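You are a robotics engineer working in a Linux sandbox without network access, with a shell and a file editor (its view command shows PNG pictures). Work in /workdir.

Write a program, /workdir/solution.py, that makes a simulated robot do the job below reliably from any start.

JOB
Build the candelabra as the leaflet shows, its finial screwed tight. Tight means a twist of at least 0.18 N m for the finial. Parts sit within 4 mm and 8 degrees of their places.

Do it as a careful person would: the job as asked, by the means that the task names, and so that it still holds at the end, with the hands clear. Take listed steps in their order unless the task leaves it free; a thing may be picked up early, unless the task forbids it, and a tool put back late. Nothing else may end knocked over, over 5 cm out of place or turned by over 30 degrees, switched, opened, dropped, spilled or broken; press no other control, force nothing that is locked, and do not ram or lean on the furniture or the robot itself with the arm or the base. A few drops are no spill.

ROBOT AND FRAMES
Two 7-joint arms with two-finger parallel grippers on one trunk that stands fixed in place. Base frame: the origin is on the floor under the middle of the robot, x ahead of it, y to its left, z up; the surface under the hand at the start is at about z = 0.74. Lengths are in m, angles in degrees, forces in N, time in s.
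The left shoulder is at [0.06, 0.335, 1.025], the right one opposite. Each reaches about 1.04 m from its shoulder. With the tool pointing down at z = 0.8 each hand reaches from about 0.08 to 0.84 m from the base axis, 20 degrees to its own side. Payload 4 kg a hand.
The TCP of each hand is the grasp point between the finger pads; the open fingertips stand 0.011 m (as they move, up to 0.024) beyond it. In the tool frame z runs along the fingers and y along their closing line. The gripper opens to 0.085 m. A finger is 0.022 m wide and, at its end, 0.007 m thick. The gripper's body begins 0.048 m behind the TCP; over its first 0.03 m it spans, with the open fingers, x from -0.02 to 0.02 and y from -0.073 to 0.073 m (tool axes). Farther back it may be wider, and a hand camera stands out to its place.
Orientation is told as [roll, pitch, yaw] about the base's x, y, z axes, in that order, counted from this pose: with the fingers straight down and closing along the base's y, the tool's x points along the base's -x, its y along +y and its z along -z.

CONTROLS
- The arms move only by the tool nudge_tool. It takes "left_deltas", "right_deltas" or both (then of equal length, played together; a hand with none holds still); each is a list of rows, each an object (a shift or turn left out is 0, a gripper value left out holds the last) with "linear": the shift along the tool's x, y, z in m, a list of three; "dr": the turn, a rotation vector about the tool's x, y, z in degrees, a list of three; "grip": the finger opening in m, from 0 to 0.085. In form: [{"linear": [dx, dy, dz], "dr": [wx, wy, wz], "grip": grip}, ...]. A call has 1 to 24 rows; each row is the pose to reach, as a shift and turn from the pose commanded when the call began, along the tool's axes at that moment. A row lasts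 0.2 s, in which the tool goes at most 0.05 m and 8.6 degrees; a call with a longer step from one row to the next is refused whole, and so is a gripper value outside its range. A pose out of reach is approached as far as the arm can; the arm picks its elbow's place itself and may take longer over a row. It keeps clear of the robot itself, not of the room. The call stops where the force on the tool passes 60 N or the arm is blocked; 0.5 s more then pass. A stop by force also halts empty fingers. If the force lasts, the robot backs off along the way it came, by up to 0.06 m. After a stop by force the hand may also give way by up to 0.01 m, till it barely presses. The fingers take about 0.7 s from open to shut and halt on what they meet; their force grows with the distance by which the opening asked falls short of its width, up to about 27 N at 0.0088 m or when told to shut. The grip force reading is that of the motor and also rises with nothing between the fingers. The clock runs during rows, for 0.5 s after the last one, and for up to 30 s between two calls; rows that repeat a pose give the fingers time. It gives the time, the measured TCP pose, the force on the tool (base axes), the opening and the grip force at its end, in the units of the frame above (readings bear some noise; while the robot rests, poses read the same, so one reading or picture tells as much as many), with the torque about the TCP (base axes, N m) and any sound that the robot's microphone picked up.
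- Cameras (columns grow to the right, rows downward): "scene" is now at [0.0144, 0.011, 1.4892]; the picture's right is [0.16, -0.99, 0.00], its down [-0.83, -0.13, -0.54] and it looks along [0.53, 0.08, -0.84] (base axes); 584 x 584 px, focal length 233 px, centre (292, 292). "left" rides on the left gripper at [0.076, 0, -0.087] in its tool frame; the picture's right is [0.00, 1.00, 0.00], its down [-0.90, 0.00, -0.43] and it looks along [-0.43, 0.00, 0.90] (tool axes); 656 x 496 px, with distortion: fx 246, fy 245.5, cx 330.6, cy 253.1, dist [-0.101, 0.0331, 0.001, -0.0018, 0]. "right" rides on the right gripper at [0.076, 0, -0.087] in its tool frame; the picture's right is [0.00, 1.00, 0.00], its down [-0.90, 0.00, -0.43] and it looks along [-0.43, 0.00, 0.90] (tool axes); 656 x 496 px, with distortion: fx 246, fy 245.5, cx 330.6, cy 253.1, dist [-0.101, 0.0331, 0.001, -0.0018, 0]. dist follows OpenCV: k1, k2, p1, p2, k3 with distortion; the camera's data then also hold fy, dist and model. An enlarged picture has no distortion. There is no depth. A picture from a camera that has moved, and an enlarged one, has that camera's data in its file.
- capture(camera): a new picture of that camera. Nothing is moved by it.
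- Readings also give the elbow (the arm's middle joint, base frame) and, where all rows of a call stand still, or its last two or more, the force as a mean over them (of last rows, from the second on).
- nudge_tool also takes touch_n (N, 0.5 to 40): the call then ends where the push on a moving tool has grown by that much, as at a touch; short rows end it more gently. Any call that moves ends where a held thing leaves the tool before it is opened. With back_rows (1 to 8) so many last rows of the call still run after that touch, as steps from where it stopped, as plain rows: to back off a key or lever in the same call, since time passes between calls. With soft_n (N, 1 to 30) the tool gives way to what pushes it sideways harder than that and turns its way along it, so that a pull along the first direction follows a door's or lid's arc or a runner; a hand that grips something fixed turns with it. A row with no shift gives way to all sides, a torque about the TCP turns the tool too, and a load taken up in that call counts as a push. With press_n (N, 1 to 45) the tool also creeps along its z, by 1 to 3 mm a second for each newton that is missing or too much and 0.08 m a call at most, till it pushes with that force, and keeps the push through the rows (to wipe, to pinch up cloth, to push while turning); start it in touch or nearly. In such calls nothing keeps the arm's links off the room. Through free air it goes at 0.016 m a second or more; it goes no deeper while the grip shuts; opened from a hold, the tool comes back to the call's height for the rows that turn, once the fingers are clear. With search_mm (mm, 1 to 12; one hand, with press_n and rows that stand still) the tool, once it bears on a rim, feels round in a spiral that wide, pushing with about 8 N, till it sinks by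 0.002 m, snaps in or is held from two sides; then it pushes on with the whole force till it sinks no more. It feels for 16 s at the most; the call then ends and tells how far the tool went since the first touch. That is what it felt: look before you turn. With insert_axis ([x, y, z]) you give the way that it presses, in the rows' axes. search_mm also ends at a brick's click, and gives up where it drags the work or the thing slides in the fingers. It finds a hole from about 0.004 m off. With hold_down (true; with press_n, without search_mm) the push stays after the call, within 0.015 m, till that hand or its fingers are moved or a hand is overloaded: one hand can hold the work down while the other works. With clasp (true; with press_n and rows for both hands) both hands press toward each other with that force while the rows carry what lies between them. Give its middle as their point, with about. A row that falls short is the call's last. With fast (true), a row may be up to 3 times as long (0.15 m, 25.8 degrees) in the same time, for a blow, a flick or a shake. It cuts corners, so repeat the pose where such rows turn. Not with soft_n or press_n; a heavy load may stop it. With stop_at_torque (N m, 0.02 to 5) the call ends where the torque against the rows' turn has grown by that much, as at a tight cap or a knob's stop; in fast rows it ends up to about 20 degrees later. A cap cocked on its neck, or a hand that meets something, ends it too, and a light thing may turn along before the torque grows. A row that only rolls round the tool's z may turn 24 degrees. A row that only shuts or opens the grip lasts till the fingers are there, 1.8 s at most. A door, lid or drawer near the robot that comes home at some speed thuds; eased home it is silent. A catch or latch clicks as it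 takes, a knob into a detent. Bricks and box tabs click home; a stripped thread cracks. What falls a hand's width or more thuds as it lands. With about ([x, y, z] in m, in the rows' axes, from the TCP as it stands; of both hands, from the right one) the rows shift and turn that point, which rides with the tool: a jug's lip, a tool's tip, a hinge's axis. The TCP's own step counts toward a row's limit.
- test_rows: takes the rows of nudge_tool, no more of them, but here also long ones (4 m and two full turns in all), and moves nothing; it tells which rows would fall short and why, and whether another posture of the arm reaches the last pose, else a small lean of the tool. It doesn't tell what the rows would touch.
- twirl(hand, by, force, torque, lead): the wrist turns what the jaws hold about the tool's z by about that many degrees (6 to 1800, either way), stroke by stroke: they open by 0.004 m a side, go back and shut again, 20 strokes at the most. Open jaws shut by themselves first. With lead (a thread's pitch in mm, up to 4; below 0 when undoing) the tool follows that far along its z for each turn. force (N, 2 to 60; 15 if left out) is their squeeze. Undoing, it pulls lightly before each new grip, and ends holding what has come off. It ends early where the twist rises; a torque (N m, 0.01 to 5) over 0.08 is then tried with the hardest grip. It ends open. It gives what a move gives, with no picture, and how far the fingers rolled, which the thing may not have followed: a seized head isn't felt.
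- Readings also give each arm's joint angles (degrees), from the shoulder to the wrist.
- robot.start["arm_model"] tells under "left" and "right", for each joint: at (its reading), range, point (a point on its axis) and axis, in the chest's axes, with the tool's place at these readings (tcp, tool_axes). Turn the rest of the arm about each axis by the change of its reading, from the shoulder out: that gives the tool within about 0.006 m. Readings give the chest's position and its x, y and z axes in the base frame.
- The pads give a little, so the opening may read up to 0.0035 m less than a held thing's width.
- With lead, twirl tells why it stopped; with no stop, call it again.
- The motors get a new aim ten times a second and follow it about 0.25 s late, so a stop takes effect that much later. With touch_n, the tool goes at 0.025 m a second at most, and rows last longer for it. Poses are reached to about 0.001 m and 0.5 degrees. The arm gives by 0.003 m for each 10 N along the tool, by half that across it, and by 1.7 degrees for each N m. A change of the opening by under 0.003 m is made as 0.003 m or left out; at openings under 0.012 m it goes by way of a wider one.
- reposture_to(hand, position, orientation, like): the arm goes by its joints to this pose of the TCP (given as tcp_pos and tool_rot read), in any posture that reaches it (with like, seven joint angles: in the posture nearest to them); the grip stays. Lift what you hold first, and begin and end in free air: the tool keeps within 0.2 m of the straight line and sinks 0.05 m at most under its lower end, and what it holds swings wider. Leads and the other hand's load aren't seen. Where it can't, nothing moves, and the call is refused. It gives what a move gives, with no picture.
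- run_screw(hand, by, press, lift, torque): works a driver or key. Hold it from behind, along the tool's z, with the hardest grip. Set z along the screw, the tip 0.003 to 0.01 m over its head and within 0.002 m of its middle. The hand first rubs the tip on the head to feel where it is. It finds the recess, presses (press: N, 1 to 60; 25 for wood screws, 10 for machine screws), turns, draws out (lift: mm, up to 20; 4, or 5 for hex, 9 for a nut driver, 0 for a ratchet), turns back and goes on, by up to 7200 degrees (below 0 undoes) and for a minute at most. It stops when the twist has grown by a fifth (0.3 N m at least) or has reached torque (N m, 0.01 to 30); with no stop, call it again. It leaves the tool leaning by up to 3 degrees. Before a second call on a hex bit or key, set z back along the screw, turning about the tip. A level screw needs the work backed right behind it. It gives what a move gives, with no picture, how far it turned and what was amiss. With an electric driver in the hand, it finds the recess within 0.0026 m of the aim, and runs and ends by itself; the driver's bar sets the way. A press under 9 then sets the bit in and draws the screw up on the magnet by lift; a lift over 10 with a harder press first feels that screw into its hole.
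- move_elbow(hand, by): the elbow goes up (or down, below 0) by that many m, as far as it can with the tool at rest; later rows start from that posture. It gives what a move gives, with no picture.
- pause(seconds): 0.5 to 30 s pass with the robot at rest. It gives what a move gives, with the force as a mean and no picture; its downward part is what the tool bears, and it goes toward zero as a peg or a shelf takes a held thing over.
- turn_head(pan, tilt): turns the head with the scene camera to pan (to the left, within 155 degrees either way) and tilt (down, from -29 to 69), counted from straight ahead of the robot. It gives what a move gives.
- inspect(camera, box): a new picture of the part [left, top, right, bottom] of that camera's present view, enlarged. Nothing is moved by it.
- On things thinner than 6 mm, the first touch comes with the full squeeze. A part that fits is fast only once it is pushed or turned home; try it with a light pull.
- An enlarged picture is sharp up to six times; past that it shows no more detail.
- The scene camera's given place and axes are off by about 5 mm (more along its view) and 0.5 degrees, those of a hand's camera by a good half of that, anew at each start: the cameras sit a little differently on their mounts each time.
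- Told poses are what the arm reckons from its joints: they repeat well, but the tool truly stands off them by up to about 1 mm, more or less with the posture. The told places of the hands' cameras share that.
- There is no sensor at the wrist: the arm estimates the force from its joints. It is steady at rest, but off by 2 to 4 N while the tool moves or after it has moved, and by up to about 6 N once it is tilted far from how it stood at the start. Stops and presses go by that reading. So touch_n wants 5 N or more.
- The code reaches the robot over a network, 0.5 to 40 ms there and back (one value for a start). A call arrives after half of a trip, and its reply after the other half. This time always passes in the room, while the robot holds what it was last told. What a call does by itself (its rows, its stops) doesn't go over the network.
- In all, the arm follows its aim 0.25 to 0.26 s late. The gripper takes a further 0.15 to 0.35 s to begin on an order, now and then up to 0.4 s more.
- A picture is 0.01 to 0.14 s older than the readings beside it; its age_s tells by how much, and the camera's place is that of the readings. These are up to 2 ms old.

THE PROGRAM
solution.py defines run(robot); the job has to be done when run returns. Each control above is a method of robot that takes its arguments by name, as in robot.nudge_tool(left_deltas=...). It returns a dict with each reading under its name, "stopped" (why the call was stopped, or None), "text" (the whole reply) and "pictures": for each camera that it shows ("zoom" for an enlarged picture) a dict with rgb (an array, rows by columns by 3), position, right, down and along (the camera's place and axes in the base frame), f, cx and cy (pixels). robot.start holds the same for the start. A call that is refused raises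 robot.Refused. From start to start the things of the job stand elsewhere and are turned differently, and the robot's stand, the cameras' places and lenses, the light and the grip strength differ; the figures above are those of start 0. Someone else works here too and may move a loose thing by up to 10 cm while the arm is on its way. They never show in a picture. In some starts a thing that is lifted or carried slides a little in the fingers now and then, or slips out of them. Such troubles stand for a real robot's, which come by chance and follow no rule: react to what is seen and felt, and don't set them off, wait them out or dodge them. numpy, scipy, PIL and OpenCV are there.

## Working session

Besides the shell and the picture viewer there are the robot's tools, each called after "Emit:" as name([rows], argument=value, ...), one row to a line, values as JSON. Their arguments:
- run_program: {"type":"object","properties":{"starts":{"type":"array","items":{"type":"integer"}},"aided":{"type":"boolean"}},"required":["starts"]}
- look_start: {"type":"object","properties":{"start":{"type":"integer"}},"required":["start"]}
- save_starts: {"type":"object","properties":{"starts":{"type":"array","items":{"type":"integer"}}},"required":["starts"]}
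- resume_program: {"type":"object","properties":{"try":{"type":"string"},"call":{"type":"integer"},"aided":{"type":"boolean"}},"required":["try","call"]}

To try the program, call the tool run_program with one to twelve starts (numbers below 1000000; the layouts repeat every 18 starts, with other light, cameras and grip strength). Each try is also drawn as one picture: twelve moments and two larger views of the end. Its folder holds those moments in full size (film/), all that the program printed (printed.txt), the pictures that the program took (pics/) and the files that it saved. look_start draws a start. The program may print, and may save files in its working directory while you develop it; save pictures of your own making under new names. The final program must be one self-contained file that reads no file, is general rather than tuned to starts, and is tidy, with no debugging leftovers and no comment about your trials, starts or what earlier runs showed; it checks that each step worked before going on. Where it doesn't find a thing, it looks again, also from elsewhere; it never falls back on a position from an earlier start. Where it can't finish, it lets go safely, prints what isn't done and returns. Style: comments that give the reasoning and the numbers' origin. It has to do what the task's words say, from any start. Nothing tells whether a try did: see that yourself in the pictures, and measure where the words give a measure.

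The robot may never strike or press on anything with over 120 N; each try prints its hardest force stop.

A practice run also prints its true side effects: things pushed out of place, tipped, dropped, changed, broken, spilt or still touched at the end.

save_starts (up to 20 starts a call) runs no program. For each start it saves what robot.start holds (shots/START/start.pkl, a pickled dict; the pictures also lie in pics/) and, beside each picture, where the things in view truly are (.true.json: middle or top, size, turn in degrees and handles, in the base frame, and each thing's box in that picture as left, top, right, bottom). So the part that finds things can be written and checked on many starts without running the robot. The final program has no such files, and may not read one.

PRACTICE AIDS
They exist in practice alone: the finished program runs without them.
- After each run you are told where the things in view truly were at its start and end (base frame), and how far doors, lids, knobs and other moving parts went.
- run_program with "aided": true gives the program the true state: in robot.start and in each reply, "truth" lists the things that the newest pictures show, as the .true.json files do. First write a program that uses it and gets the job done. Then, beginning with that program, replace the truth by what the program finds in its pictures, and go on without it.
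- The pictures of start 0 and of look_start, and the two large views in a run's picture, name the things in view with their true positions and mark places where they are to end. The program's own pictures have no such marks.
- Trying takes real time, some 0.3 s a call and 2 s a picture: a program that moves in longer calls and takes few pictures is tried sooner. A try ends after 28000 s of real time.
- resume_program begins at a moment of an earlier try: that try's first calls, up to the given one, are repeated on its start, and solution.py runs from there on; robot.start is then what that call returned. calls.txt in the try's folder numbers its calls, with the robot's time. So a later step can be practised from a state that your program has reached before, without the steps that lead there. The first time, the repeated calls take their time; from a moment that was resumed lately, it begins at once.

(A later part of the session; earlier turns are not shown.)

```bash
cd /workdir/dev/src; cat 30_vision.py 40_search.py
```

```text
# ---------------------------------------------------------------- fitting shapes to pictures

def step(value, at, width):
    return np.clip((value - at) / width + 0.5, 0, 1)


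def disc(radius):
    size = 2 * max(1, int(round(radius))) + 1
    return cv2.getStructuringElement(cv2.MORPH_ELLIPSE, (size, size))


def sample(image, pixels):
    pixels = np.asarray(pixels, np.float32)
    return cv2.remap(image, pixels[..., 0], pixels[..., 1], cv2.INTER_LINEAR, borderMode=cv2.BORDER_REPLICATE)


def camera_pose(picture):
    axes = np.array([picture[k] for k in ("right", "down", "along")]).T
    return pose(picture["position"], Rotation.from_matrix(axes).as_matrix())


class View:
    """An enlarged picture with its camera's pose T and what is known to stand in its way."""

    def __init__(self, picture, correction, tool=None, opening=None):
        self.told = camera_pose(picture)
        self.T = self.told @ correction
        self.f = picture["f"]
        self.centre = np.array([picture["cx"], picture["cy"]]) - 0.5  # pixel middles lie at +0.5
        self.rgb = cv2.GaussianBlur(picture["rgb"].astype(np.float32), (0, 0), 0.8)
        self.level = cv2.GaussianBlur(self.rgb, (0, 0), 3) + 8
        self.size = np.array(self.rgb.shape[1::-1])
        self.tool, self.opening = tool, opening

    def project(self, seen):
        """Pixels of points given in the camera's frame."""
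        return self.f * seen[..., :2] / np.maximum(seen[..., 2:], 0.01) + self.centre

    def on_plane(self, pixels, height):
        """Where the rays through pixels meet a level plane."""
        flat = (np.asarray(pixels) - self.centre) / self.f
        rays = flat @ self.T[:3, :2].T + self.T[:3, 2]
        return self.T[:3, 3] + rays * (height - self.T[2, 3]) / np.minimum(rays[..., 2:], -0.1)

    def shows(self, seen, margin=3):
        """Which points (camera frame) lie in the picture and not behind the camera's own gripper."""
        pixels = self.project(seen)
        inside = np.all((pixels > margin) & (pixels < self.size - 1 - margin), axis=-1)
        if self.tool is not None:
            mount = inverse(self.tool) @ self.T
            rays = seen @ mount[:3, :3].T + 1e-9
            for low, high in finger_boxes(self.opening):
                a, b = (low - mount[:3, 3]) / rays, (high - mount[:3, 3]) / rays
                enter, leave = np.minimum(a, b).max(-1), np.maximum(a, b).min(-1)
                inside &= ~((enter < leave) & (enter < 0.99) & (leave > 0))
        return inside

    def edge_strength(self, pixels, normals, offsets):
        """How strongly (0 to 1) the colour changes across lines, at offsets along their normals."""
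        tangents = normals[:, ::-1] * (1, -1)
        grid = pixels[:, None] + offsets[:, None] * normals[:, None]
        ahead, behind = (sum(sample(self.rgb, grid + side * normals[:, None] + t * tangents[:, None])
                             for t in (-1.5, 0, 1.5)) for side in (1, -1))
        change = (ahead - behind) / 3 / sample(self.level, grid)
        red, green, blue = change.transpose(2, 0, 1)
        # Hue counts double: shadows and gleams change the brightness but hardly the hue.
        size = np.sqrt((red - green) ** 2 + (green - blue) ** 2 + (0.5 * change.mean(-1)) ** 2)
        return size / (size + 0.08)


def contour(shape, T, others=None):
    """The edge pieces that show of a shape at T (camera frame), with their outward directions.

    Returns their indices, the unit directions in the picture, and which lie on the outline.
    """
    sight = unit(shape.points - inverse(T)[:3, 3])
    a, b = np.sum(shape.left * sight, axis=1) < 0, np.sum(shape.right * sight, axis=1) < 0
    index = np.flatnonzero((a != b) | (shape.crease & a))
    seen = apply(T, shape.points[index])
    seen[:, 2] = np.maximum(seen[:, 2], 0.01)
    flat = seen[:, :2] / seen[:, 2:]

    def in_picture(direction):
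        direction = direction @ T[:3, :3].T
        return direction[:, :2] - flat * direction[:, 2:]

    run = in_picture(shape.tangents[index])
    normals = unit(run[:, ::-1] * (1, -1))
    normals *= np.sign(np.sum(normals * in_picture(shape.left[index] + shape.right[index]), axis=1))[:, None]

    # A coarse depth picture of the skin tells which pieces are hidden.
    cell = 1.3 * shape.pitch / seen[:, 2].min()
    corner = flat.min(0) - 4 * cell
    size = ((flat.max(0) - corner) / cell).astype(int) + 5

    def depths(points):
        points = points[points[:, 2] > 0.01]
        cells = np.floor((points[:, :2] / points[:, 2:] - corner) / cell).astype(int)
        keep = np.all((cells >= 0) & (cells < size), axis=1)
        depth = np.full(size[0] * size[1], 9.0)
        np.minimum.at(depth, cells[keep] @ (size[1], 1), points[keep, 2])
        return depth.reshape(size)

    own = depths(apply(T, shape.skin))
    here = tuple(((flat - corner) / cell).astype(int).T)
    beside = tuple(((flat - corner) / cell + 1.6 * normals).astype(int).T)
    keep = cv2.dilate(own, np.ones((3, 3)))[here] > seen[:, 2] - 1.5 * shape.pitch
    keep &= np.linalg.norm(run, axis=1) > 0.3  # an edge seen end-on has no direction
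    if others is not None and len(others):
        # The nearer a thing stands to the camera, the wider apart its points fall.
        spacing = 1 + int(np.clip(1.8 * MM / np.percentile(others[:, 2], 2) / cell, 1, 5))
        keep &= cv2.erode(depths(others), np.ones((spacing, spacing)))[here] > seen[:, 2] - 3 * MM
    outline = (a != b)[index] & (own[beside] > 8)
    return index[keep], normals[keep], outline[keep]


def match(shape, view, T, others, window):
    """Pair the edges of a shape at T (camera frame) with the picture's edges within a window (m)."""
    index, normals, _ = contour(shape, T, others)
    seen = apply(T, shape.points[index])
    keep = view.shows(seen)
    index, normals, seen = index[keep], normals[keep], seen[keep]
    if len(index) < 8:
        return None
    pixels = view.project(seen)
    reach = max(window * view.f / np.median(seen[:, 2]), 2.0)
    stride = 0.5 if reach < 6 else 1.0
    offsets = np.arange(-np.ceil(reach / stride), np.ceil(reach / stride) + 1) * stride
    strength = view.edge_strength(pixels, normals, offsets)
    before, middle, after = strength[:, :-2], strength[:, 1:-1], strength[:, 2:]
    peak = (middle >= before) & (middle > after)
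    # Below 0.2 a peak is the camera's grain.
    merit = peak * np.maximum(middle - 0.2, 0) * np.exp(-0.5 * (offsets[1:-1] / (0.6 * reach)) ** 2)
    best = np.arange(len(index)), merit.argmax(1)
    bend = np.minimum(before[best] - 2 * middle[best] + after[best], -1e-6)
    offset = offsets[1:-1][best[1]] + stride * np.clip(0.5 * (before[best] - after[best]) / bend, -0.5, 0.5)
    trust = np.minimum(merit[best] / 0.2, 1)
    return dict(index=index, normals=normals, goal=pixels + offset[:, None] * normals, trust=trust,
                metres=seen[:, 2] / view.f, offset=offset, reach=reach)


def fit(shape, views, place, sigma, x=None, others=None, windows=(5, 3.5, 2.5, 1.5, 1, 0.6, 0.6)):
    """Find the parameters x at which a shape's edges lie on those of the pictures.

    place(x) gives the shape's pose in each view's camera frame; sigma is how far x may be from
    zero. Returns x and the share of the visible edges that found a partner close by.
    """
    x = np.zeros(len(sigma)) if x is None else np.array(x, float)
    others = others or [None] * len(views)
    for window in windows:
        pairs = [match(shape, v, T, o, window * MM) for v, T, o in zip(views, place(x), others)]
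        found = [m for m in pairs if m]
        if not found:
            return x, 0.0

        def misfit(x):
            return np.concatenate([
                np.sum((v.project(apply(T, shape.points[m["index"]])) - m["goal"]) * m["normals"], axis=1) * m["metres"]
                for v, T, m in zip(views, place(x), pairs) if m])

        lengths = np.concatenate([shape.lengths[m["index"]] for m in found])
        trust = np.concatenate([m["trust"] for m in found])
        scale = np.concatenate([0.3 * m["reach"] * m["metres"] for m in found])
        error = misfit(x)
        slope = np.array([misfit(x + d) - error for d in np.diag(sigma) * 0.01]).T * 100
        move = np.zeros(len(x))
        for _ in range(4):
            # Every 5 mm of edge counts as one measurement; far partners count for little.
            weight = trust * lengths / (5 * MM) / (scale ** 2 + (error + slope @ move) ** 2)
            move = -np.linalg.solve(slope.T * weight @ slope + np.eye(len(x)), slope.T * weight @ error + x / sigma)
        x += move * sigma
    close = np.exp(-0.5 * ((error + slope @ move) / scale) ** 2)
    return x, float(lengths @ (trust * close) / lengths.sum())


def fit_pose(shape, views, guess, sigma, frame=None, others=None, tries=0, enough=1.0):
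    """The pose of a shape near a guess, and the quality of the fit (0 to 1).

    sigma applies in `frame`, by default level axes through the shape's middle. If the fit from
    the guess isn't good enough, up to `tries` more are started round it.
    """
    frame = pose(apply(guess, shape.centre)) if frame is None else frame
    cameras = [inverse(v.T) for v in views]
    hiders = None if others is None else [apply(C, others) for C in cameras]

    def place(x):
        T = nudged(guess, x, frame)
        return [C @ T for C in cameras]

    x, quality = fit(shape, views, place, sigma, None, hiders)
    random = np.random.default_rng(0)
    for _ in range(tries):
        if quality >= enough:
            break
        start = random.normal(size=6) * sigma
        x, quality = max((x, quality), fit(shape, views, place, sigma, start, hiders), key=lambda f: f[1])
    return nudged(guess, x, frame), quality


# ---------------------------------------------------------------- searching pictures for things

BLACK = 14  # sRGB's offset of 0.055: with it added, a change of exposure is one factor on all values


def mosaic(tiles):
    """One picture from equally enlarged parts of one view, their exposures evened out."""
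    corners = -np.array([(t["cy"], t["cx"]) for t in tiles])
    origin = corners.min(0)
    corners = np.round(corners - origin).astype(int)
    height, width = tiles[0]["rgb"].shape[:2]
    whole = np.zeros((*(corners.max(0) + (height, width)), 3), np.float32)
    for tile, (top, left) in zip(tiles, corners):
        part, new = whole[top:top + height, left:left + width], tile["rgb"].astype(np.float32) + BLACK
        shared = (part[..., 0] > 0) & (new[..., 0] < 240)
        part[:] = new * (np.median(part[shared, 0] / new[shared, 0]) if shared.any() else 1)
    return dict(tiles[0], rgb=np.maximum(whole - BLACK, 0), cy=-origin[0], cx=-origin[1])


def colour_maps(view):
    """How much (0 to 1) each pixel looks like each stuff.

    Logarithms of colour ratios, counted from those of the red table, depend neither on the light
    nor on the camera's cast. As (yellow, pale): table (0, 0), wood (0.35, 0.3), white (0.1, 0.5),
    brass (0.52 and more, 0.35), and brass that mirrors the table (0.45, -0.35).
    """
    red, green, blue = np.log(view.rgb + BLACK).transpose(2, 0, 1)
    yellow, pale = green - blue, green - red
    table = (abs(yellow) < 0.2) & (abs(pale + 0.55) < 0.22)
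    if table.mean() < 0.02:
        table = pale <= np.percentile(pale, 2)
    yellow, pale, light = (c - np.median(c[table]) for c in (yellow, pale, green))
    white = step(pale, 0.38, 0.1) * step(-yellow, -0.28, 0.1) * step(light, 0.3, 0.2)
    brass = np.max([step(yellow + pale, 0.77, 0.1) * step(yellow, 0.25, 0.1), step(yellow, 0.48, 0.1),
                    step(yellow - 1.2 * pale, 0.3, 0.15) * step(yellow, 0.16, 0.1)], axis=0)
    wood = step(yellow, 0.23, 0.1) * (1 - brass) * (1 - white)
    solid = np.maximum(step(yellow, 0.19, 0.18), white)
    # Cut glass hardly tints the table behind it, but its facets break it up into specks. So do
    # the edges of all opaque things, which are therefore left out.
    fine = 1.5 * MM * view.f / (view.T[2, 3] - TABLE)
    specks = cv2.GaussianBlur(sum(abs(c - cv2.GaussianBlur(c, (0, 0), fine)) for c in (light, pale)), (0, 0), fine)
    opaque = np.maximum(cv2.morphologyEx(step(pale, 0.35, 0.1), cv2.MORPH_OPEN, disc(2 * fine)),
                        cv2.morphologyEx(step(yellow, 0.2, 0.1), cv2.MORPH_OPEN, disc(fine / 2)))
    glass = step(specks - np.median(specks[table]), 0.02, 0.04) * (1 - cv2.dilate(opaque, disc(3 * fine)))
    maps = dict(brass=np.maximum(brass, white * step(light, 0.7, 0.3)), gilt=solid, white=white, wood=wood,
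                glass=glass, table=(1 - solid) * step(-pale, -0.2, 0.1))
    return {name: m.astype(np.float32) for name, m in maps.items()}


def resting(shape, up, yaw, xy=(0, 0)):
    """The pose of a shape that lies on the table with its middle over xy and its own direction `up` on top."""
    R = rot(Z, yaw) @ swing(up, Z)
    middle = R @ shape.centre
    return pose((xy[0] - middle[0], xy[1] - middle[1], TABLE - (shape.cloud @ R[2]).min()), R)


class Finder:
    """Searches one view for things. What is found is struck out, so that it isn't taken for another."""

    def __init__(self, view):
        self.view, self.maps = view, colour_maps(view)
        self.known = np.zeros_like(self.maps["table"])
        self.seen_from = inverse(view.T)
        self.small = {}

    def pixels(self, points):
        return self.view.project(apply(self.seen_from, points))

    def scale(self, point):
        """Pixels to the metre there."""
        return self.view.f / max(apply(self.seen_from, point)[2], 0.01)

    def table_outline(self):
        """The corners (x, y) of the largest stretch of bare table."""
        bare = cv2.morphologyEx((self.maps["table"] > 0.5).astype(np.uint8), cv2.MORPH_OPEN, disc(4))
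        border = max(cv2.findContours(bare, cv2.RETR_EXTERNAL, cv2.CHAIN_APPROX_SIMPLE)[0], key=cv2.contourArea)
        return cv2.convexHull(self.view.on_plane(border[:, 0], TABLE)[:, :2].astype(np.float32))

    def stencil(self, shape, T, shrink):
        """A shape's silhouette in the picture shrunk by a factor, and the place of its first pixel."""
        pixels = (self.pixels(apply(T, shape.skin)) + 0.5) / shrink - 0.5
        corner = np.floor(pixels.min(0)).astype(int) - 4
        fine = np.round((pixels - corner) * 2 + 0.5).astype(int)
        mask = np.zeros(2 * (fine.max(0)[::-1] // 2 + 5), np.float32)
        mask[fine[:, 1], fine[:, 0]] = 1
        mask = cv2.morphologyEx(mask, cv2.MORPH_CLOSE, np.ones((3, 3)))
        return cv2.resize(mask, None, fx=0.5, fy=0.5, interpolation=cv2.INTER_AREA), corner

    @staticmethod
    def weights(mask):
        """Positive inside a silhouette and negative just outside it; a perfect match sums to 1."""
        rim = mask - cv2.GaussianBlur(mask, (0, 0), 1.8)
        return 0.7 * rim / np.sum(rim * mask) + 0.3 * mask / np.sum(mask ** 2)

    def shrunk(self, shape, point):
        """The map of a shape's stuff at about 1.5 of its pitches to the pixel, and the factor it is shrunk by."""
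        shrink = max(1, int(round(1.5 * shape.pitch * self.scale(point))))
        if (shape.stuff, shrink) not in self.small:
            whole = self.maps[shape.stuff] * (1 - self.known)
            small = cv2.resize(whole, None, fx=1 / shrink, fy=1 / shrink, interpolation=cv2.INTER_AREA)
            self.small[shape.stuff, shrink] = small
        return self.small[shape.stuff, shrink], shrink

    def scores(self, shape, T, reach=0):
        """How well the colours agree with a shape at T and at shifts of up to `reach` small pixels."""
        small, shrink = self.shrunk(shape, apply(T, shape.centre))
        mask, corner = self.stencil(shape, T, shrink)
        shift = np.float32([[1, 0, reach - corner[0]], [0, 1, reach - corner[1]]])
        part = cv2.warpAffine(small, shift, tuple(np.array(mask.shape[::-1]) + 2 * reach), flags=cv2.INTER_NEAREST,
                              borderMode=cv2.BORDER_REPLICATE)
        return cv2.matchTemplate(part, self.weights(mask), cv2.TM_CCORR)

    def strike(self, shape, T):
        points = apply(T, shape.cloud)
        if not self.view.shows(apply(self.seen_from, points)).any():
            return
        mask = np.zeros(self.known.shape, np.uint8)
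        radius = int(np.ceil(2 * shape.pitch * self.scale(points.mean(0))))
        for u, v in np.round(np.clip(self.pixels(points), -9999, 9999)).astype(int):
            cv2.circle(mask, (int(u), int(v)), radius, 1, -1)
        if shape.stuff == "wood":  # parts may lie on it
            self.maps["wood"] *= 1 - mask
        else:
            self.known = np.maximum(self.known, mask)
        self.small = {}

    def slide(self, shape, T, metres):
        """Shift a pose over the table to where the colours agree best; returns (score, pose)."""
        middle = apply(T, shape.centre)
        shrink = self.shrunk(shape, middle)[1]
        reach = int(np.ceil(metres * self.scale(middle) / shrink))
        _, score, _, best = cv2.minMaxLoc(self.scores(shape, T, reach))
        there = self.view.on_plane(self.pixels(middle) + (np.array(best) - reach) * shrink, middle[2])
        return score, shifted(T, there - middle)

    def candidates(self, shape, table, number):
        """The best matches of a shape's resting poses, tried square by square of the table."""
        side = max(0.1, shape.radius)
        low, high = table.min((0, 1)), table.max((0, 1))
        found = []
        for xy in itertools.product(*(np.arange(a + side / 2, b + side / 2, side) for a, b in zip(low, high))):
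            point = np.r_[xy, TABLE + shape.centre[2]]
            if not self.view.shows(apply(self.seen_from, point), -0.5 * side * self.scale(point)):
                continue
            small, shrink = self.shrunk(shape, point)
            u, v = np.round(self.pixels(point) / shrink).astype(int)
            near = int((0.6 * side + 0.5 * shape.radius) * self.scale(point) / shrink)
            area = self.stencil(shape, resting(shape, Z, 0, xy), shrink)[0].sum()
            if small[max(v - near, 0):max(v + near, 0), max(u - near, 0):max(u + near, 0)].sum() > 0.2 * area:
                found += [self.slide(shape, resting(shape, up, yaw, xy), 0.6 * side)
                          for up, yaws in shape.rests for yaw in yaws]
        chosen = []
        for score, T in sorted(found, key=lambda f: -f[0]):
            marks = apply(T, shape.marks)
            if (score > 0.15 and len(chosen) < number
                    and all(cv2.pointPolygonTest(table, tuple(m[:2]), True) > -0.01 for m in marks)
                    and all(np.abs(marks - other).max() > 0.2 * shape.radius for _, other in chosen)):
                chosen.append((T, marks))
        return [T for T, _ in chosen]

    def refine(self, shape, T):
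        """Fit a rough pose, first by colour in the perspective of its own place, then by edges."""
        for degrees in (6, 3):
            turned = [turn(Z, d, apply(T, shape.centre)) @ T for d in (0, -degrees, degrees)]
            T = max((self.slide(shape, t, 0.2 * shape.radius) for t in turned), key=lambda f: f[0])[1]
        return fit_pose(shape, [self.view], T, shape.unrest)

    def merit(self, shape, T, quality):
        return quality * float(self.scores(shape, T, 1).max())

    def find(self, shape, count, table):
        """Up to `count` things of a shape as (pose, merit). Clear ones are struck out before dim ones are sought."""
        found = []
        for least in (0.3, 0.2, 0.08):
            if len(found) == count:
                break
            fits = [self.refine(shape, T) for T in self.candidates(shape, table, 4 + shape.choices * (count - len(found)))]
            while fits and len(found) < count:
                merits = [self.merit(shape, *f) for f in fits]
                best = int(np.argmax(merits))
                if merits[best] < least:
                    break
                found.append((fits.pop(best)[0], merits[best]))
                self.strike(shape, found[-1][0])
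        return found
```

```bash
cd /workdir/dev/src; cat 50_hand.py 60_plan.py
```

```text
# ---------------------------------------------------------------- moving a hand

class Trouble(Exception):
    """A step didn't go as planned; the state of the work has to be looked at anew."""


def between(A, B, share):
    turned = Rotation.from_rotvec(share * rotation_vector(A[:3, :3].T @ B[:3, :3]), degrees=True)
    return pose(A[:3, 3] + share * (B[:3, 3] - A[:3, 3]), A[:3, :3] @ turned.as_matrix())


def apart(A, B):
    """The distance and the angle between two poses."""
    return np.linalg.norm(A[:3, 3] - B[:3, 3]), np.linalg.norm(rotation_vector(A[:3, :3].T @ B[:3, :3]))


def steps(path, metres, degrees):
    """Evenly spaced poses along a path, without its first one."""
    lengths = [max(np.divide(apart(A, B), (metres, degrees))) for A, B in zip(path, path[1:])]
    marks = np.r_[0, np.cumsum(lengths)]
    places = np.interp(np.linspace(0, marks[-1], max(2, 1 + int(np.ceil(marks[-1]))))[1:], marks, range(len(path)))
    legs = np.minimum(places.astype(int), len(path) - 2)
    return [between(path[i], path[i + 1], place - i) for i, place in zip(legs, places)]


class Hand:
    """One arm with its gripper and camera."""

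    # The links, from the robot's arm model: upper arm, forearm, wrist to TCP.
    UPPER, FORE, WRIST = 0.4208, 0.3144, 0.3095
    NEAREST, FARTHEST = 0.27, 0.718  # shoulder to wrist, with the elbow bent by 140 and 25 degrees

    def __init__(self, robot, readings, side):
        self.robot, self.readings, self.side = robot, readings, side
        self.sign = 1 if side == "left" else -1
        self.shoulder = np.array([0.06, 0.335 * self.sign, 1.025])
        # High at its own side, the arm is out of the head camera's view of the table.
        self.park = self.compose(np.array([0.33, 0.66 * self.sign, 1.2]), -Z, 0)
        self.correction = np.eye(4)
        self.lens = robot.capture(camera=side)["pictures"][side]
        self.mount = inverse(self.tool) @ camera_pose(self.lens)
        self.held = self.hold = None  # the thing in the fingers and its pose in the tool frame

    @property
    def tool(self):
        angles = Rotation.from_euler("xyz", self.readings[self.side + "_tool_rot"], degrees=True)
        return pose(self.readings[self.side + "_tcp_pos"], angles.as_matrix() @ DOWN)

    @property
    def opening(self):
        return float(np.clip(self.readings[self.side + "_gripper_width"], 0, FULL))

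    def call(self, control, **arguments):
        reply = getattr(self.robot, control)(**arguments)
        self.readings.update(reply)
        return reply

    def links(self, position, z):
        """Shoulder-to-wrist distance, elbow, wrist, and the elbow's outward direction, with the elbow up."""
        wrist = position - self.WRIST * z
        span = np.linalg.norm(wrist - self.shoulder, axis=-1, keepdims=True)
        out = (wrist - self.shoulder) / span
        lean = Z + 0.2 * self.sign * Y
        up = unit(lean - (out @ lean)[..., None] * out)
        ahead = np.minimum((span ** 2 + self.UPPER ** 2 - self.FORE ** 2) / (2 * span), self.UPPER)
        return span[..., 0], self.shoulder + ahead * out + np.sqrt(self.UPPER ** 2 - ahead ** 2) * up, wrist, up

    def roll(self, T):
        """The last joint's angle for tool poses: 0 with the camera on the side away from the elbow."""
        _, elbow, wrist, _ = self.links(T[..., :3, 3], T[..., :3, 2])
        forearm = np.einsum("...ij,...i->...j", T[..., :3, :3], wrist - elbow)
        return np.degrees(np.arctan2(forearm[..., 1], forearm[..., 0]))

    def compose(self, position, z, roll):
        """The tool pose with this position, direction and last joint's angle."""
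        _, elbow, wrist, _ = self.links(position, z)
        y = rot(z, -roll) @ unit(np.cross(z, wrist - elbow))
        return pose(position, np.c_[np.cross(y, z), y, z])

    def strain(self, T):
        """How awkward tool poses are for the arm: 0 is easy, infinite is out of its range."""
        z = T[..., :3, 2]
        span, elbow, wrist, up = self.links(T[..., :3, 3], z)
        forearm = unit(wrist - elbow)
        bend = np.degrees(np.arccos(np.clip(np.sum(forearm * z, axis=-1), -1, 1)))
        hinges = np.sum(unit(np.cross(up, forearm)) * unit(np.cross(forearm, z)), axis=-1)
        twist = np.degrees(np.arccos(np.clip(hinges, -1, 1)))
        tilt = np.degrees(np.arccos(np.clip(-z[..., 2], -1, 1)))
        # Each goes from 0 where it begins to matter to 1 at its limit. The joints end at 117 degrees
        # (bend) and 175 (roll); a straight wrist is singular.
        shares = np.clip([(span - 0.68) / (self.FARTHEST - 0.68), (0.33 - span) / (0.33 - self.NEAREST),
                          (bend - 95) / 16, (40 - bend) / 22, (twist - 55) / 35,
                          (abs(self.roll(T)) - 110) / 50, tilt / 63], 0, None)
        return np.where(shares.max(0) < 1, np.sum(shares ** 2, axis=0), np.inf)

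    def within_reach(self, position, z):
        """The position, drawn in toward the shoulder or pushed out from it if the arm needs that."""
        offset = position - self.WRIST * z - self.shoulder
        level = np.hypot(*offset[:2])
        limits = np.sqrt(np.maximum(np.array([self.NEAREST + 0.03, self.FARTHEST - 0.015]) ** 2 - offset[2] ** 2, 0.04))
        return position + (np.clip(level, *limits) - level) * unit(offset * (1, 1, 0))

    def route(self, A, B, height):
        """Poses from A to B by way of a height. The last joint turns evenly, so it stays off its stop."""
        rolls = self.roll(A), self.roll(B)
        tops = [np.r_[T[:2, 3], max(T[2, 3], height)] for T in (A, B)]
        count = 1 + int(max(np.linalg.norm(tops[1] - tops[0]) / 0.05, abs(rolls[1] - rolls[0]) / 15,
                            angle(A[:3, 2], B[:3, 2]) / 10))
        path = [A]
        for s in np.linspace(0, 1, count + 1):
            z = unit((1 - s) * A[:3, 2] + s * B[:3, 2])
            position = self.within_reach((1 - s) * tops[0] + s * tops[1], z)
            path.append(self.compose(position, z, (1 - s) * rolls[0] + s * rolls[1]))
        return path + [B]

    def rows(self, poses):
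        start = inverse(self.tool)
        return [{"linear": (start @ T)[:3, 3].tolist(), "dr": rotation_vector(start @ T).tolist()} for T in poses]

    def play(self, poses, grip=None, **options):
        """One row for each pose; returns why the robot stopped, if it did."""
        for first in range(0, len(poses), 21):  # 21 rows of 8 degrees stay under half a turn
            lead = steps([self.tool, poses[first]], 0.048, 8.4)
            rows = self.rows(lead[:4] + poses[first + 1:first + 21])
            if len(lead) > 4:
                return "the arm fell short of its way"
            if grip is not None:
                rows[0]["grip"] = float(grip)
            stopped = self.call("nudge_tool", **{self.side + "_deltas": rows}, **options)["stopped"]
            if stopped:
                return stopped
        return None

    def move(self, path, pace=0.045, grip=None, **options):
        """Follow a path through free air."""
        stopped = self.play(steps([self.tool, *path], pace, 8), grip, **options)
        distance, degrees = apart(self.tool, path[-1])
        if stopped or distance > 5 * MM or degrees > 3:
            raise Trouble(f"the {self.side} hand didn't arrive: {stopped or 'it fell short'}")

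    def set_fingers(self, opening):
        self.call("nudge_tool", **{self.side + "_deltas": [{"grip": float(opening)}]})

    def can_follow(self, path):
        """The robot's own word on a path from where the tool is."""
        metres, degrees = 0.1, 25
        while len(poses := steps([self.tool, *path], metres, degrees)) > 24:
            metres, degrees = 1.2 * metres, 1.2 * degrees
        try:
            reply = self.robot.test_rows(**{self.side + "_deltas": self.rows(poses)})
        except self.robot.Refused:
            return False
        return not reply.get(self.side + " hand would fall short")

    def look(self, points):
        """An enlarged picture that just holds some points."""
        seen = apply(inverse(self.tool @ self.mount @ self.correction), points)
        flat = np.clip(seen[:, :2] / np.maximum(seen[:, 2:], 0.02), -1.2, 1.2)
        square = np.sum(flat ** 2, axis=1, keepdims=True)
        k1, k2 = self.lens["dist"][:2]
        pixels = self.lens["f"] * flat * (1 + k1 * square + k2 * square ** 2) + (self.lens["cx"], self.lens["cy"])
        size = np.array(self.lens["rgb"].shape[1::-1])
        low = np.clip(pixels.min(0) - 12, 0, size - 60)
        high = np.clip(pixels.max(0) + 12, low + 50, size - 1)
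        picture = self.robot.inspect(camera=self.side, box=[int(v) for v in (*low, *high)])["pictures"]["zoom"]
        return View(picture, self.correction, self.tool, self.opening)


# ---------------------------------------------------------------- the things and their places

class Thing:
    def __init__(self, shape, T):
        self.shape, self.T = shape, T

    @property
    def middle(self):
        return apply(self.T, self.shape.centre)

    @property
    def cloud(self):
        return apply(self.T, self.shape.cloud)

    @property
    def skin(self):
        return apply(self.T, self.shape.skin)

    @property
    def tilt(self):
        return angle(self.T[:3, 2], Z)


class Place:
    """Where a part belongs: at a fixed pose on the part of another place."""

    def __init__(self, shape, base, offset, entry):
        self.shape, self.base, self.offset = shape, base, offset
        self.entry = entry * MM  # how far above its seat the part first meets what it goes on or into
        self.part = None

    @property
    def T(self):
        return self.base.part.T @ self.offset


def places_of_the_leaflet():
    """All places in the leaflet's order; the heights follow from the parts' sizes."""
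    foot = Place(FOOT, None, None, 0)
    ball, hub, finial = (Place(shape, foot, pose(Z * height * MM), 148 - height)
                         for shape, height in ((BALL, 60), (HUB, 110), (FINIAL, 136)))
    arms = [Place(ARM, hub, turn(Z, 90 * k) @ pose(np.array([20.8, 0, 5.6]) * MM), 20.4) for k in range(4)]
    dishes = [Place(DISH, arm, pose(np.array([91, 0, 35.8]) * MM), 24.2) for arm in arms]
    candles = [Place(CANDLE, arm, pose(np.array([91, 0, 40]) * MM), 20) for arm in arms]
    return [foot, ball, hub, finial, *arms, *dishes, *candles]


# ---------------------------------------------------------------- grips

class Grip:
    """A way to hold a shape. `tool` is the tool's pose in the shape's frame.

    The pads close along y on a point that lies `depth` beyond the TCP. The tool comes from the
    shape's top, leaning about y by `pitch`; above 0 that puts the camera over the part.
    """

    def __init__(self, point, y, pitch, depth, width, cost, fine=True):
        z = rot(y, pitch) @ -Z if abs(y[2]) < 0.5 else rot(Z, pitch) @ X
        self.tool = pose(np.array(point) * MM - depth * MM * z, np.c_[np.cross(y, z), y, z])
        self.width, self.cost = width * MM, cost
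        self.fine = fine  # good enough to build the part in with


def grips_of(thing):
    """The grips worth trying on a thing as it lies, the deeper and straighter ones cheaper."""
    shape, standing = thing.shape, thing.tilt < 35
    level = heading(np.cross(thing.T[2, :3], Z))  # the closing line that is level on a lying part
    around = np.arange(15, 375, 30 if shape is BALL else 15) if standing else (level, level + 180)
    pitches = (0, 30, 45, -30) if standing else (45, -45, 33, -33, 57, -57, 90, -90)

    def round_grips(point, width, depths, azimuths=around, cost=0.0, fine=True):
        return [Grip(point, along(a), p, d, width, cost + 0.3 * k + 0.1 * (p < 0), fine)
                for a in azimuths for p in pitches for k, d in enumerate(depths)]

    if shape is FOOT:
        return round_grips((0, 0, 120), 8, (8,))
    if shape is BALL:
        return round_grips((0, 0, 25), 49, (6, 12))
    if shape is HUB:
        return round_grips((0, 0, 15), 60, (7, 13, 18))
    if shape is DISH:
        return round_grips((0, 0, 14), 59, (9, 14, 18))
    if shape is CANDLE:
        return round_grips((0, 0, 85), 20, (6,) if standing else (17, 23))
    if shape is FINIAL:
        grips = round_grips((0, 0, 35), 26, (8,) if standing else (14, 20.5))
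        for grip in grips:  # twirling needs the tool along the finial
            grip.fine = grip.tool[2, 2] < -0.999
        up = heading(-thing.T[2, :3])
        return grips + [Grip((0, 0, 30), y, up, 10, 60, 2, False) for y in (Z, -Z) if not standing]
    # An arm is built in by the top of its arch, best with the peg toward the camera. Lying, it is
    # taken by its cup, which has to be closed on in the arm's plane.
    sides = (0, 180, 15, 165, -15, 195)
    cup = round_grips((91, 0, 50), 26.8, (17, 20), around if standing else sides, 1, False)
    arch = [Grip((23, 0, 45), y, p, d, 9.6, cost + 0.3 * k) for y, cost in ((Y, 0), (-Y, 0.8))
            for p in (0, 20, -20, 35, -35) for k, d in enumerate((8, 15))]
    return arch + cup if standing else cup


# ---------------------------------------------------------------- planning a pick and a placing

HOVER = 0.09  # from this far back along the tool the hand's camera sees a part past the fingers


def backed(T, distance):
    return shifted(T, -distance * T[:3, 2])


def box_round(points):
    return np.array([[points.min(0), points.max(0)]])


class Plan:
    """A hand takes a thing with a grip and sets it at a goal: a place, or a spot on the table."""

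    def __init__(self, hand, thing, grip, goal, place):
        self.hand, self.thing, self.grip, self.goal, self.place = hand, thing, grip, goal, place
        self.pick, self.put = thing.T @ grip.tool, goal @ grip.tool
        self.opening = self.release = None

    def lift(self, pick):
        """The way out from the pick: clear of any hole the part stands in, then back along the tool."""
        axis = self.thing.T[:3, 2] if self.thing.tilt < 12 else Z
        up = shifted(pick, axis * (0.032 if self.thing.shape in (ARM, CANDLE) else 0.008))
        return [up] if self.thing.shape is FOOT else [up, backed(up, 0.04)]

    def over(self, put):
        """Where the part waits above its goal, off to the side so that the camera sees the goal."""
        if self.place is None:
            return shifted(put, Z * (0.008 if self.thing.shape is FOOT else 0.035))
        return shifted(put, Z * (self.place.entry + 0.022) - 0.04 * unit(put[:3, 0] * (1, 1, 0)))


class Room:
    """All that a hand and its load must keep clear of."""

    def __init__(self, things):
        self.points = np.concatenate([t.cloud for t in things])
        self.tall = self.points[self.points[:, 2] > TABLE + 0.1]

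    def clearance(self, hand, T, opening, load=None):
        """The least distance of hand, load and forearm from the things, and of the hand from the table."""
        boxes = hand_boxes(opening)
        least = min(headroom(boxes, T) + 2 * MM, gap(boxes if load is None else np.r_[boxes, load], T, self.points))
        if load is not None:
            least = min(least, headroom(load, T) + 0.01)
        # The forearm is 0.05 m in radius; as much again at the elbow, whose place the robot picks.
        _, elbow, wrist, _ = hand.links(T[:3, 3], T[:3, 2])
        share = np.clip((self.tall - wrist) @ (elbow - wrist) / hand.FORE ** 2, 0, 1)
        distance = np.linalg.norm(self.tall - wrist - share[:, None] * (elbow - wrist), axis=1)
        return (distance - 0.055 - 0.05 * share).min(initial=least)

    def along(self, hand, path, opening, load=None, pace=0.015, give_up=0.0):
        least = 1
        for T in [path[0]] + steps(path, pace, 8):
            least = min(least, self.clearance(hand, T, opening, load))
            if least < give_up:
                break
        return least

    def route(self, hand, A, B, opening, load=None):
        """The lowest free way between two poses. The arm cuts corners, hence 25 mm to spare on the way."""
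        ends = [self.clearance(hand, T, opening, load) for T in (A, B)]
        for height in max(A[2, 3], B[2, 3]) + np.array([-1, 0, 0.03, 0.06, 0.1, 0.15, 0.2, 0.26]):
            path = hand.route(A, B, height)
            poses = steps(path, 0.02, 10)
            if np.isfinite(hand.strain(np.array(poses[1:-1] or [B]))).mean() < 0.8:
                continue
            for T in poses:
                need = min(0.025, *(end - 2 * MM + 0.3 * apart(T, E)[0] for end, E in zip(ends, (A, B))))
                if self.clearance(hand, T, opening, load) < need:
                    break
            else:
                return path
        return None


def plans(hands, thing, goals, others):
    """The workable plans for a thing, the best first. Goals are (pose, place or None, cost)."""
    shape, room = thing.shape, Room(others)
    grips = [g for g in grips_of(thing) if g.fine or goals[0][1] is None]
    if not grips:
        return
    tools = np.array([g.tool for g in grips])
    picks, puts = thing.T @ tools, np.array([g[0] for g in goals]) @ tools[:, None]
    heights = np.array([0.035 if place is None else place.entry + 0.03 for _, place, _ in goals])
    costs = []
    for hand in hands:
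        hovers, overs = picks.copy(), puts.copy()
        hovers[:, :3, 3] += 0.04 * Z - 0.04 * picks[:, :3, 2]
        overs[..., 2, 3] += heights
        # Turning and travelling cost time, and the hand that is at work already is the nearer one.
        rolls = hand.roll(picks)
        first = (np.maximum(hand.strain(picks), hand.strain(hovers)) + [g.cost for g in grips]
                 + abs(rolls - hand.roll(hand.tool)) / 900 + np.linalg.norm(thing.middle - hand.tool[:3, 3]) / 2)
        costs.append(first[:, None] + np.maximum(hand.strain(puts), hand.strain(overs)) + [g[2] for g in goals]
                     + abs(hand.roll(puts) - rolls[:, None]) / 900)
    costs = np.array(costs)
    checked = {}

    def freedom(plan, at, T, way, load):
        """The best opening for the fingers at a pose, and the clearance on the ways in and out."""
        key = (plan.hand.side, T is plan.goal, *np.round(at[:3].ravel(), 3))
        if key not in checked:
            width, own = plan.grip.width, apply(T, shape.cloud)
            best = (-1, 0)
            if gap(hand_boxes(width + 3 * MM), at, own) > 0:
                for spare in (0.018, 0.009):
                    opening = min(width + spare, FULL)
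                    free = room.along(plan.hand, [at, backed(at, HOVER)], opening)
                    free = min(free, *(3 * MM + gap(hand_boxes(opening), backed(at, d), own) for d in (0, 0.015, 0.03)))
                    best = max(best, (free, opening), key=lambda b: min(b[0], 7 * MM))
                    if best[0] > 7 * MM or best[0] < -0.01:
                        break
            if best[0] > 0:
                best = min(best[0], room.along(plan.hand, [at, *way], width),
                           4 * MM + room.clearance(plan.hand, way[-1], width, load)), best[1]
            checked[key] = best
        return checked[key]

    waiting = []
    for index in np.argsort(costs, axis=None)[:np.isfinite(costs).sum()]:
        while waiting and waiting[0][0] <= costs.flat[index]:
            yield heapq.heappop(waiting)[2]
        h, g, k = np.unravel_index(index, costs.shape)
        plan = Plan(hands[h], thing, grips[g], *goals[k][:2])
        load = box_round(apply(inverse(plan.grip.tool), shape.cloud))
        at_pick, plan.opening = freedom(plan, plan.pick, thing.T, plan.lift(plan.pick), load)
        if at_pick < 2.5 * MM:
            continue
        at_goal, plan.release = freedom(plan, plan.put, plan.goal, [shifted(plan.put, Z * heights[k]), plan.over(plan.put)], load)
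        if at_goal >= 2.5 * MM:
            plan.cost = costs.flat[index] + sum(max(0, 1 - free / (7 * MM)) for free in (at_pick, at_goal))
            heapq.heappush(waiting, (plan.cost, index, plan))
    while waiting:
        yield heapq.heappop(waiting)[2]
```

```bash
cd /workdir/dev/src; cat 70_bench.py; cat 95_dev.py
```

```text
# ---------------------------------------------------------------- knowing where things are

KIT = {LEAFLET: 1, RACK: 1, BLOCK: 1, FOOT: 1, CANDLE: 4, HUB: 1, DISH: 4, ARM: 4, FINIAL: 1, BALL: 1}
FURNITURE = (LEAFLET, RACK, BLOCK)


def skins(things):
    return np.concatenate([t.skin for t in things if t.shape not in (BALL, LEAFLET)] + [np.zeros((0, 3))])


def cube(middle, half):
    return middle + half * np.array(list(itertools.product((-1, 1), repeat=3)))


class Bench:
    """The two hands, and what is known of the table and the things on it."""

    def __init__(self, robot):
        self.robot = robot
        readings = dict(robot.start)
        self.hands = [Hand(robot, readings, side) for side in ("left", "right")]
        self.places = places_of_the_leaflet()
        self.things = []
        self.table = None
        self.head_error = np.zeros(3)  # what has to be added to a place seen by the head camera

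    @property
    def foot(self):
        return self.places[0].part

    @property
    def built(self):
        return [p.part for p in self.places if p.part]

    def loose(self, shape=None):
        return [t for t in self.things if t not in self.built and t.shape not in FURNITURE and shape in (None, t.shape)]

    def others(self, thing):
        return [t for t in self.things if t is not thing]

    def near(self, thing, distance):
        return [t for t in self.others(thing) if t is not self.hands[0].held and t is not self.hands[1].held
                and np.linalg.norm(t.middle - thing.middle) < distance + t.shape.radius]

    def missing(self):
        return [shape for shape, count in KIT.items() for _ in range(count - sum(t.shape is shape for t in self.things))]

    # -------- travelling

    def travel(self, hand, goal, grip=None):
        """Bring a hand, and what it holds, to a pose; the other hand makes room first."""
        for other in self.hands:
            if other is not hand and apart(other.tool, other.park)[0] > 0.02 and goal is not hand.park:
                self.travel(other, other.park)
        distance, degrees = apart(hand.tool, goal)
        if distance < 2 * MM and degrees < 1 and grip is None:
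            return
        load = box_round(apply(hand.hold, hand.held.shape.cloud)) if hand.held else None
        if self.things:
            path = Room(self.others(hand.held)).route(hand, hand.tool, goal, max(hand.opening, grip or 0), load)
        else:
            path = hand.route(hand.tool, goal, hand.park[2, 3])
        if path is None:
            raise Trouble(f"no free way for the {hand.side} hand")
        hand.move(path[1:], grip=grip)

    def viewpoint(self, hand, point, distance, roll=None, slant=(0.2, 0)):
        """A free pose, fingers down, with the camera about that far above a point.

        `slant` moves the camera along the tool's x and y, as a share of the distance.
        """
        room = Room(self.others(hand.held))
        roll = np.clip(hand.roll(hand.tool), -100, 100) if roll is None else roll
        for more in (0, 0.05, 0.1, 0.15, 0.2):
            position = point + (distance + more + CAMERA[2]) * Z
            axes = hand.compose(hand.within_reach(position, -Z), -Z, roll)[:3, :2]
            T = hand.compose(hand.within_reach(position + axes @ (distance * np.array(slant) - CAMERA[:2]), -Z), -Z, roll)
            if room.clearance(hand, T, FULL) > 0.025:
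                break
        return T

    # -------- finding things

    def search(self, view, shapes):
        """Add the things of these shapes that a view shows besides the known ones."""
        finder = Finder(view)
        if self.table is None:
            self.table = finder.table_outline()
        for thing in self.things:
            finder.strike(thing.shape, thing.T)
        for shape in dict.fromkeys(shapes):
            found = []
            for holder in (t for t in self.things if shape is CANDLE and t.shape is BLOCK):
                # Candles in their block hide each other, so its holes are tried, the nearest first.
                holes = apply(holder.T, np.array([(x, 0, 6) for x in (-87, -29, 29, 87)]) * MM)
                for hole in sorted(holes, key=lambda p: np.linalg.norm(p - view.T[:3, 3])):
                    T, quality = fit_pose(CANDLE, [view], pose(hole), spread(2, 0.5))
                    if finder.merit(CANDLE, T, quality) > 0.15 and len(found) < shapes.count(CANDLE):
                        found.append((T, 0))
                        finder.strike(CANDLE, T)
            found += finder.find(shape, shapes.count(shape) - len(found), self.table)
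            self.things += [Thing(shape, T) for T, _ in found]
            log("found", shape.name, [(np.round(apply(T, shape.centre), 3).tolist(), round(m, 2)) for T, m in found])

    def head_view(self):
        """The whole table, pieced together from enlarged pictures of the head camera."""
        for hand in self.hands:
            self.travel(hand, hand.park)
        self.hands[0].call("turn_head", pan=3, tilt=56)
        tiles = [self.robot.inspect(camera="scene", box=[u, v, u + 150, v + 150])["pictures"]["zoom"]
                 for v in (150, 285) for u in (82, 217, 352)]
        view = View(mosaic(tiles), np.eye(4))
        view.T = shifted(view.T, self.head_error)
        return view

    def survey(self):
        """Find all that isn't built in, first with the head camera and then from above with the hands."""
        view = self.head_view()
        kept = [h.held for h in self.hands if h.held]
        self.things = []
        self.search(view, [LEAFLET, RACK, BLOCK, FOOT])
        for foot in [t for t in self.things if t.shape is FOOT]:
            if self.foot:
                self.things.remove(foot)
                self.follow_foot(view, foot.middle, 8 * MM)
            else:
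                self.places[0].part = foot
        self.things = list(dict.fromkeys(self.things + self.built + kept))
        self.search(view, self.missing())
        for x, y in itertools.product((0.4, 0.62), (0.38, 0.12, -0.12, -0.38)):
            if not self.missing():
                break
            hand = self.hands[y < 0]
            self.travel(hand, self.viewpoint(hand, np.array([x, y, TABLE]), 0.45), FULL)
            self.search(hand.look(cube(np.array([x, y, TABLE]), (0.2, 0.2, 0.02))), self.missing())
        if not self.foot and FOOT not in self.missing():
            self.places[0].part = self.loose(FOOT)[0]

    def follow_foot(self, view, middle, slack):
        """Carry what is built along to where the foot now stands, turned as the hub and arms show."""
        shift = (middle - self.foot.middle) * (1, 1, 0)
        if np.linalg.norm(shift) < slack:
            return
        finder = Finder(view)
        showing = [t for t in self.built if t.shape in (HUB, ARM)]

        def agreement(move):
            if len(showing) == 1:
                return fit_pose(HUB, [view], move @ showing[0].T, spread(1.5, (0.3, 0.3, 3)))[1]
            return sum(finder.scores(t.shape, move @ t.T, 1).max() for t in showing)

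        moves = [turn(Z, d, middle) @ pose(shift) for d in sorted(range(-180, 180, 4), key=abs)]
        move = max(moves[:23] if len(showing) == 1 else moves, key=agreement)
        for thing in self.built:
            thing.T = move @ thing.T

    def calibrate(self, hand):
        """Learn how a hand's camera really sits, from the foot seen with the wrist turned four ways."""
        for _ in range(3):
            views, seen = [], []
            for roll, slant in ((-125, (0.3, 0.35)), (-45, (-0.1, -0.3)), (35, (0, 0.3)), (125, (0.3, -0.35))):
                self.travel(hand, self.viewpoint(hand, self.foot.T[:3, 3], 0.28, roll * hand.sign, slant), FULL)
                views.append(hand.look(np.r_[cube(self.foot.T[:3, 3], (0.09, 0.09, 0)), self.foot.cloud]))
                seen.append(Finder(views[-1]).refine(FOOT, self.foot.T)[0][:3, 3])
            guess, others = np.mean(seen, axis=0), skins(self.near(self.foot, 0.1))

            def correction(x):
                return nudged(np.eye(4), x, np.eye(4))

            def place(x):
                return [inverse(v.told @ correction(x)) @ pose(np.r_[guess[:2], TABLE] + x[6:]) for v in views]

            x, quality = fit(FOOT, views, place, np.r_[spread(4, 0.4), 0.01, 0.01, 0.0004], None,
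                             [apply(inverse(v.T), others) for v in views], (9, 6, 4, 2.5, 1.5, 1, 0.6, 0.6))
            for v, T in zip(views, place(x)): keep(v, [(FOOT, v.T @ T)], "cal")
            log("calibrate", hand.side, np.round(x[:3] * 1e3, 1), np.round(np.degrees(x[3:6]), 2), np.round(guess + x[6:], 4), round(quality, 2))
            if quality > 0.45:
                hand.correction = correction(x)
                return np.r_[guess[:2] + x[6:8], TABLE]
            self.survey()
        raise Trouble("the foot can't be made out with the hand's camera")

    def locate(self, finder, thing, guess):
        """Fit a loose thing anew near a guess; returns the merit of the fit and the pose."""
        shape, view, others = thing.shape, finder.view, skins(self.near(thing, 0.1))
        T = finder.refine(shape, guess)[0]
        T, quality = fit_pose(shape, [view], T, shape.unrest, others=others, tries=6, enough=shape.good)
        if quality < shape.good and shape not in FURNITURE:  # it may rest on something
            freer = fit_pose(shape, [view], T, spread(4, 8), others=others, tries=12, enough=0.7)
            T, quality = max((T, quality + 0.08), freer, key=lambda f: f[1])
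        merit = finder.merit(shape, T, quality)
        log("  locate", shape.name, np.round((apply(T, shape.centre) - thing.middle) * 1e3, 1), "at", np.round(apply(T, shape.centre), 4), "tilt", round(angle(T[:3, 2], Z), 1), "q", round(quality, 2), "merit", round(merit, 2))
        return merit, T

    def close_look(self, hand, thing):
        """Look at a loose thing and its neighbours from where the hand is; tells whether it is still there."""
        view = hand.look(np.r_[cube(thing.middle, (0.09, 0.09, 0)), thing.cloud])
        finder, shape = Finder(view), thing.shape
        neighbours = self.near(thing, 0.07)
        for other in neighbours:
            if other not in self.built and view.shows(apply(finder.seen_from, other.cloud)).mean() > 0.4:
                merit, T = self.locate(finder, other, other.T)
                if merit > other.shape.least:
                    other.T = T
        merit, T = self.locate(finder, thing, thing.T)
        if merit < 2 * shape.least:  # it may lie otherwise than it seemed from afar
            for other in neighbours:
                finder.strike(other.shape, other.T)
            square = cv2.convexHull(cube(thing.middle, 0.04 + shape.radius)[:, :2].astype(np.float32))
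            fits = [self.locate(finder, thing, guess) for guess, _ in copy.deepcopy(finder).find(shape, 1, square)]
            merit, T = max([(merit, T)] + fits, key=lambda f: f[0])
        keep(view, [(shape, T)] + [(t.shape, t.T) for t in neighbours], "look_" + shape.name)
        if merit > shape.least:
            thing.T = T
        return merit > shape.least

    def in_hand(self, hand, view):
        """Measure how the held part sits in the fingers, where it may have slid or swivelled."""
        shape = hand.held.shape
        T, quality = fit_pose(shape, [view], view.tool @ hand.hold, spread((2, 0.8, 3), (1, 4, 1.5)),
                              view.tool @ pose(Z * 0.01), tries=16, enough=shape.good)
        change = apart(hand.hold, inverse(view.tool) @ T)
        log("  in hand", shape.name, np.round((inverse(view.tool) @ T - hand.hold)[:3, 3] * 1e3, 1), round(change[1], 1), "q", round(quality, 2))
        if quality < 0.5 * shape.good:
            keep(view, [(shape, T)], "lost_" + shape.name)
            raise Trouble(f"the {shape.name} can't be made out in the fingers")
        hand.hold, hand.held.T = inverse(view.tool) @ T, T


import time, pickle, traceback
LOG = open("log.txt", "w")
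KEPT = [0]
CLOCK = [None]
def log(*a):
    print(f"[{CLOCK[0].hands[0].readings['time'] if CLOCK[0] else 0:.0f} {time.process_time():.0f}]", *a, file=LOG, flush=True)
def keep(view, items, name, others=None):
    if name == "before": return
    KEPT[0] += 1
    im = view.rgb[:, :, ::-1]; im = np.clip(im * max(1, 110 / im.mean()), 0, 255).astype("u1").copy()
    for shape, T in items:
        C = inverse(view.T) @ T
        i, n, o = contour(shape, C, None if others is None else apply(inverse(view.T), others)); s = apply(C, shape.points[i]); k = view.shows(s)
        for p, oo in zip(view.project(s)[k], o[k]): cv2.circle(im, (int(p[0] * 8), int(p[1] * 8)), 6, (0, 255, 0) if oo else (255, 255, 0), -1, cv2.LINE_AA, 3)
    cv2.imwrite(f"k{KEPT[0]:03d}_{name}.jpg", im)
    d = dict(view.__dict__); d.pop("level"); d["rgb"] = view.rgb.astype("f2")
    pickle.dump((d, [(s.name, T) for s, T in items], [(t.shape.name, t.T) for t in CLOCK[0].things]), open(f"k{KEPT[0]:03d}_{name}.pkl", "wb"))
    log("    kept", KEPT[0], name)
def posture_text(hand):
    T = hand.tool
    return f"q {hand.readings[hand.side + '_joint angles']} roll {hand.roll(T):.0f} elbow off {np.round(hand.readings[hand.side + '_elbow'] - hand.links(T[:3, 3], T[:3, 2])[1], 2)}"
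_init = Bench.__init__
def _hooked(self, robot):
    _init(self, robot); CLOCK[0] = self
Bench.__init__ = _hooked
class Counter:
    def __init__(s, r): s.r, s.n, s.start, s.Refused = r, 0, r.start, r.Refused
    def __getattr__(s, name):
        def f(**k):
            s.n += 1
            return getattr(s.r, name)(**k)
        return f
def checkpoint(job):
    n = job.robot.n
    st = dict(things=[(t.shape.name, t.T) for t in job.things], places=[job.things.index(p.part) if p.part else None for p in job.places],
              table=job.table, head=job.head_error, corr=[h.correction for h in job.hands], readings={k: v for k, v in job.hands[0].readings.items() if k.startswith(("left", "right", "time"))}, n=n)
    pickle.dump(st, open(f"state{n}.pkl", "wb")); log("CHECKPOINT", n)
STATE = None
#STATE
if STATE:
    def _prepare(job):
        import base64
        st = pickle.loads(base64.b64decode(STATE)); S = {s.name: s for s in KIT}
        job.things = [Thing(S[n], T) for n, T in st["things"]]
        for p, i in zip(job.places, st["places"]): p.part = None if i is None else job.things[i]
        job.table, job.head_error = st["table"], st["head"]
        for h, c in zip(job.hands, st["corr"]): h.correction = c
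    Job.prepare = _prepare
_run = run
def run(robot):
    robot = Counter(robot)
    if STATE:
        import base64
        st = pickle.loads(base64.b64decode(STATE)); robot.start = st["readings"]; robot.n = st["n"]
    try: _run(robot)
    except Exception:
        log(traceback.format_exc()); print(traceback.format_exc()[-400:])
```

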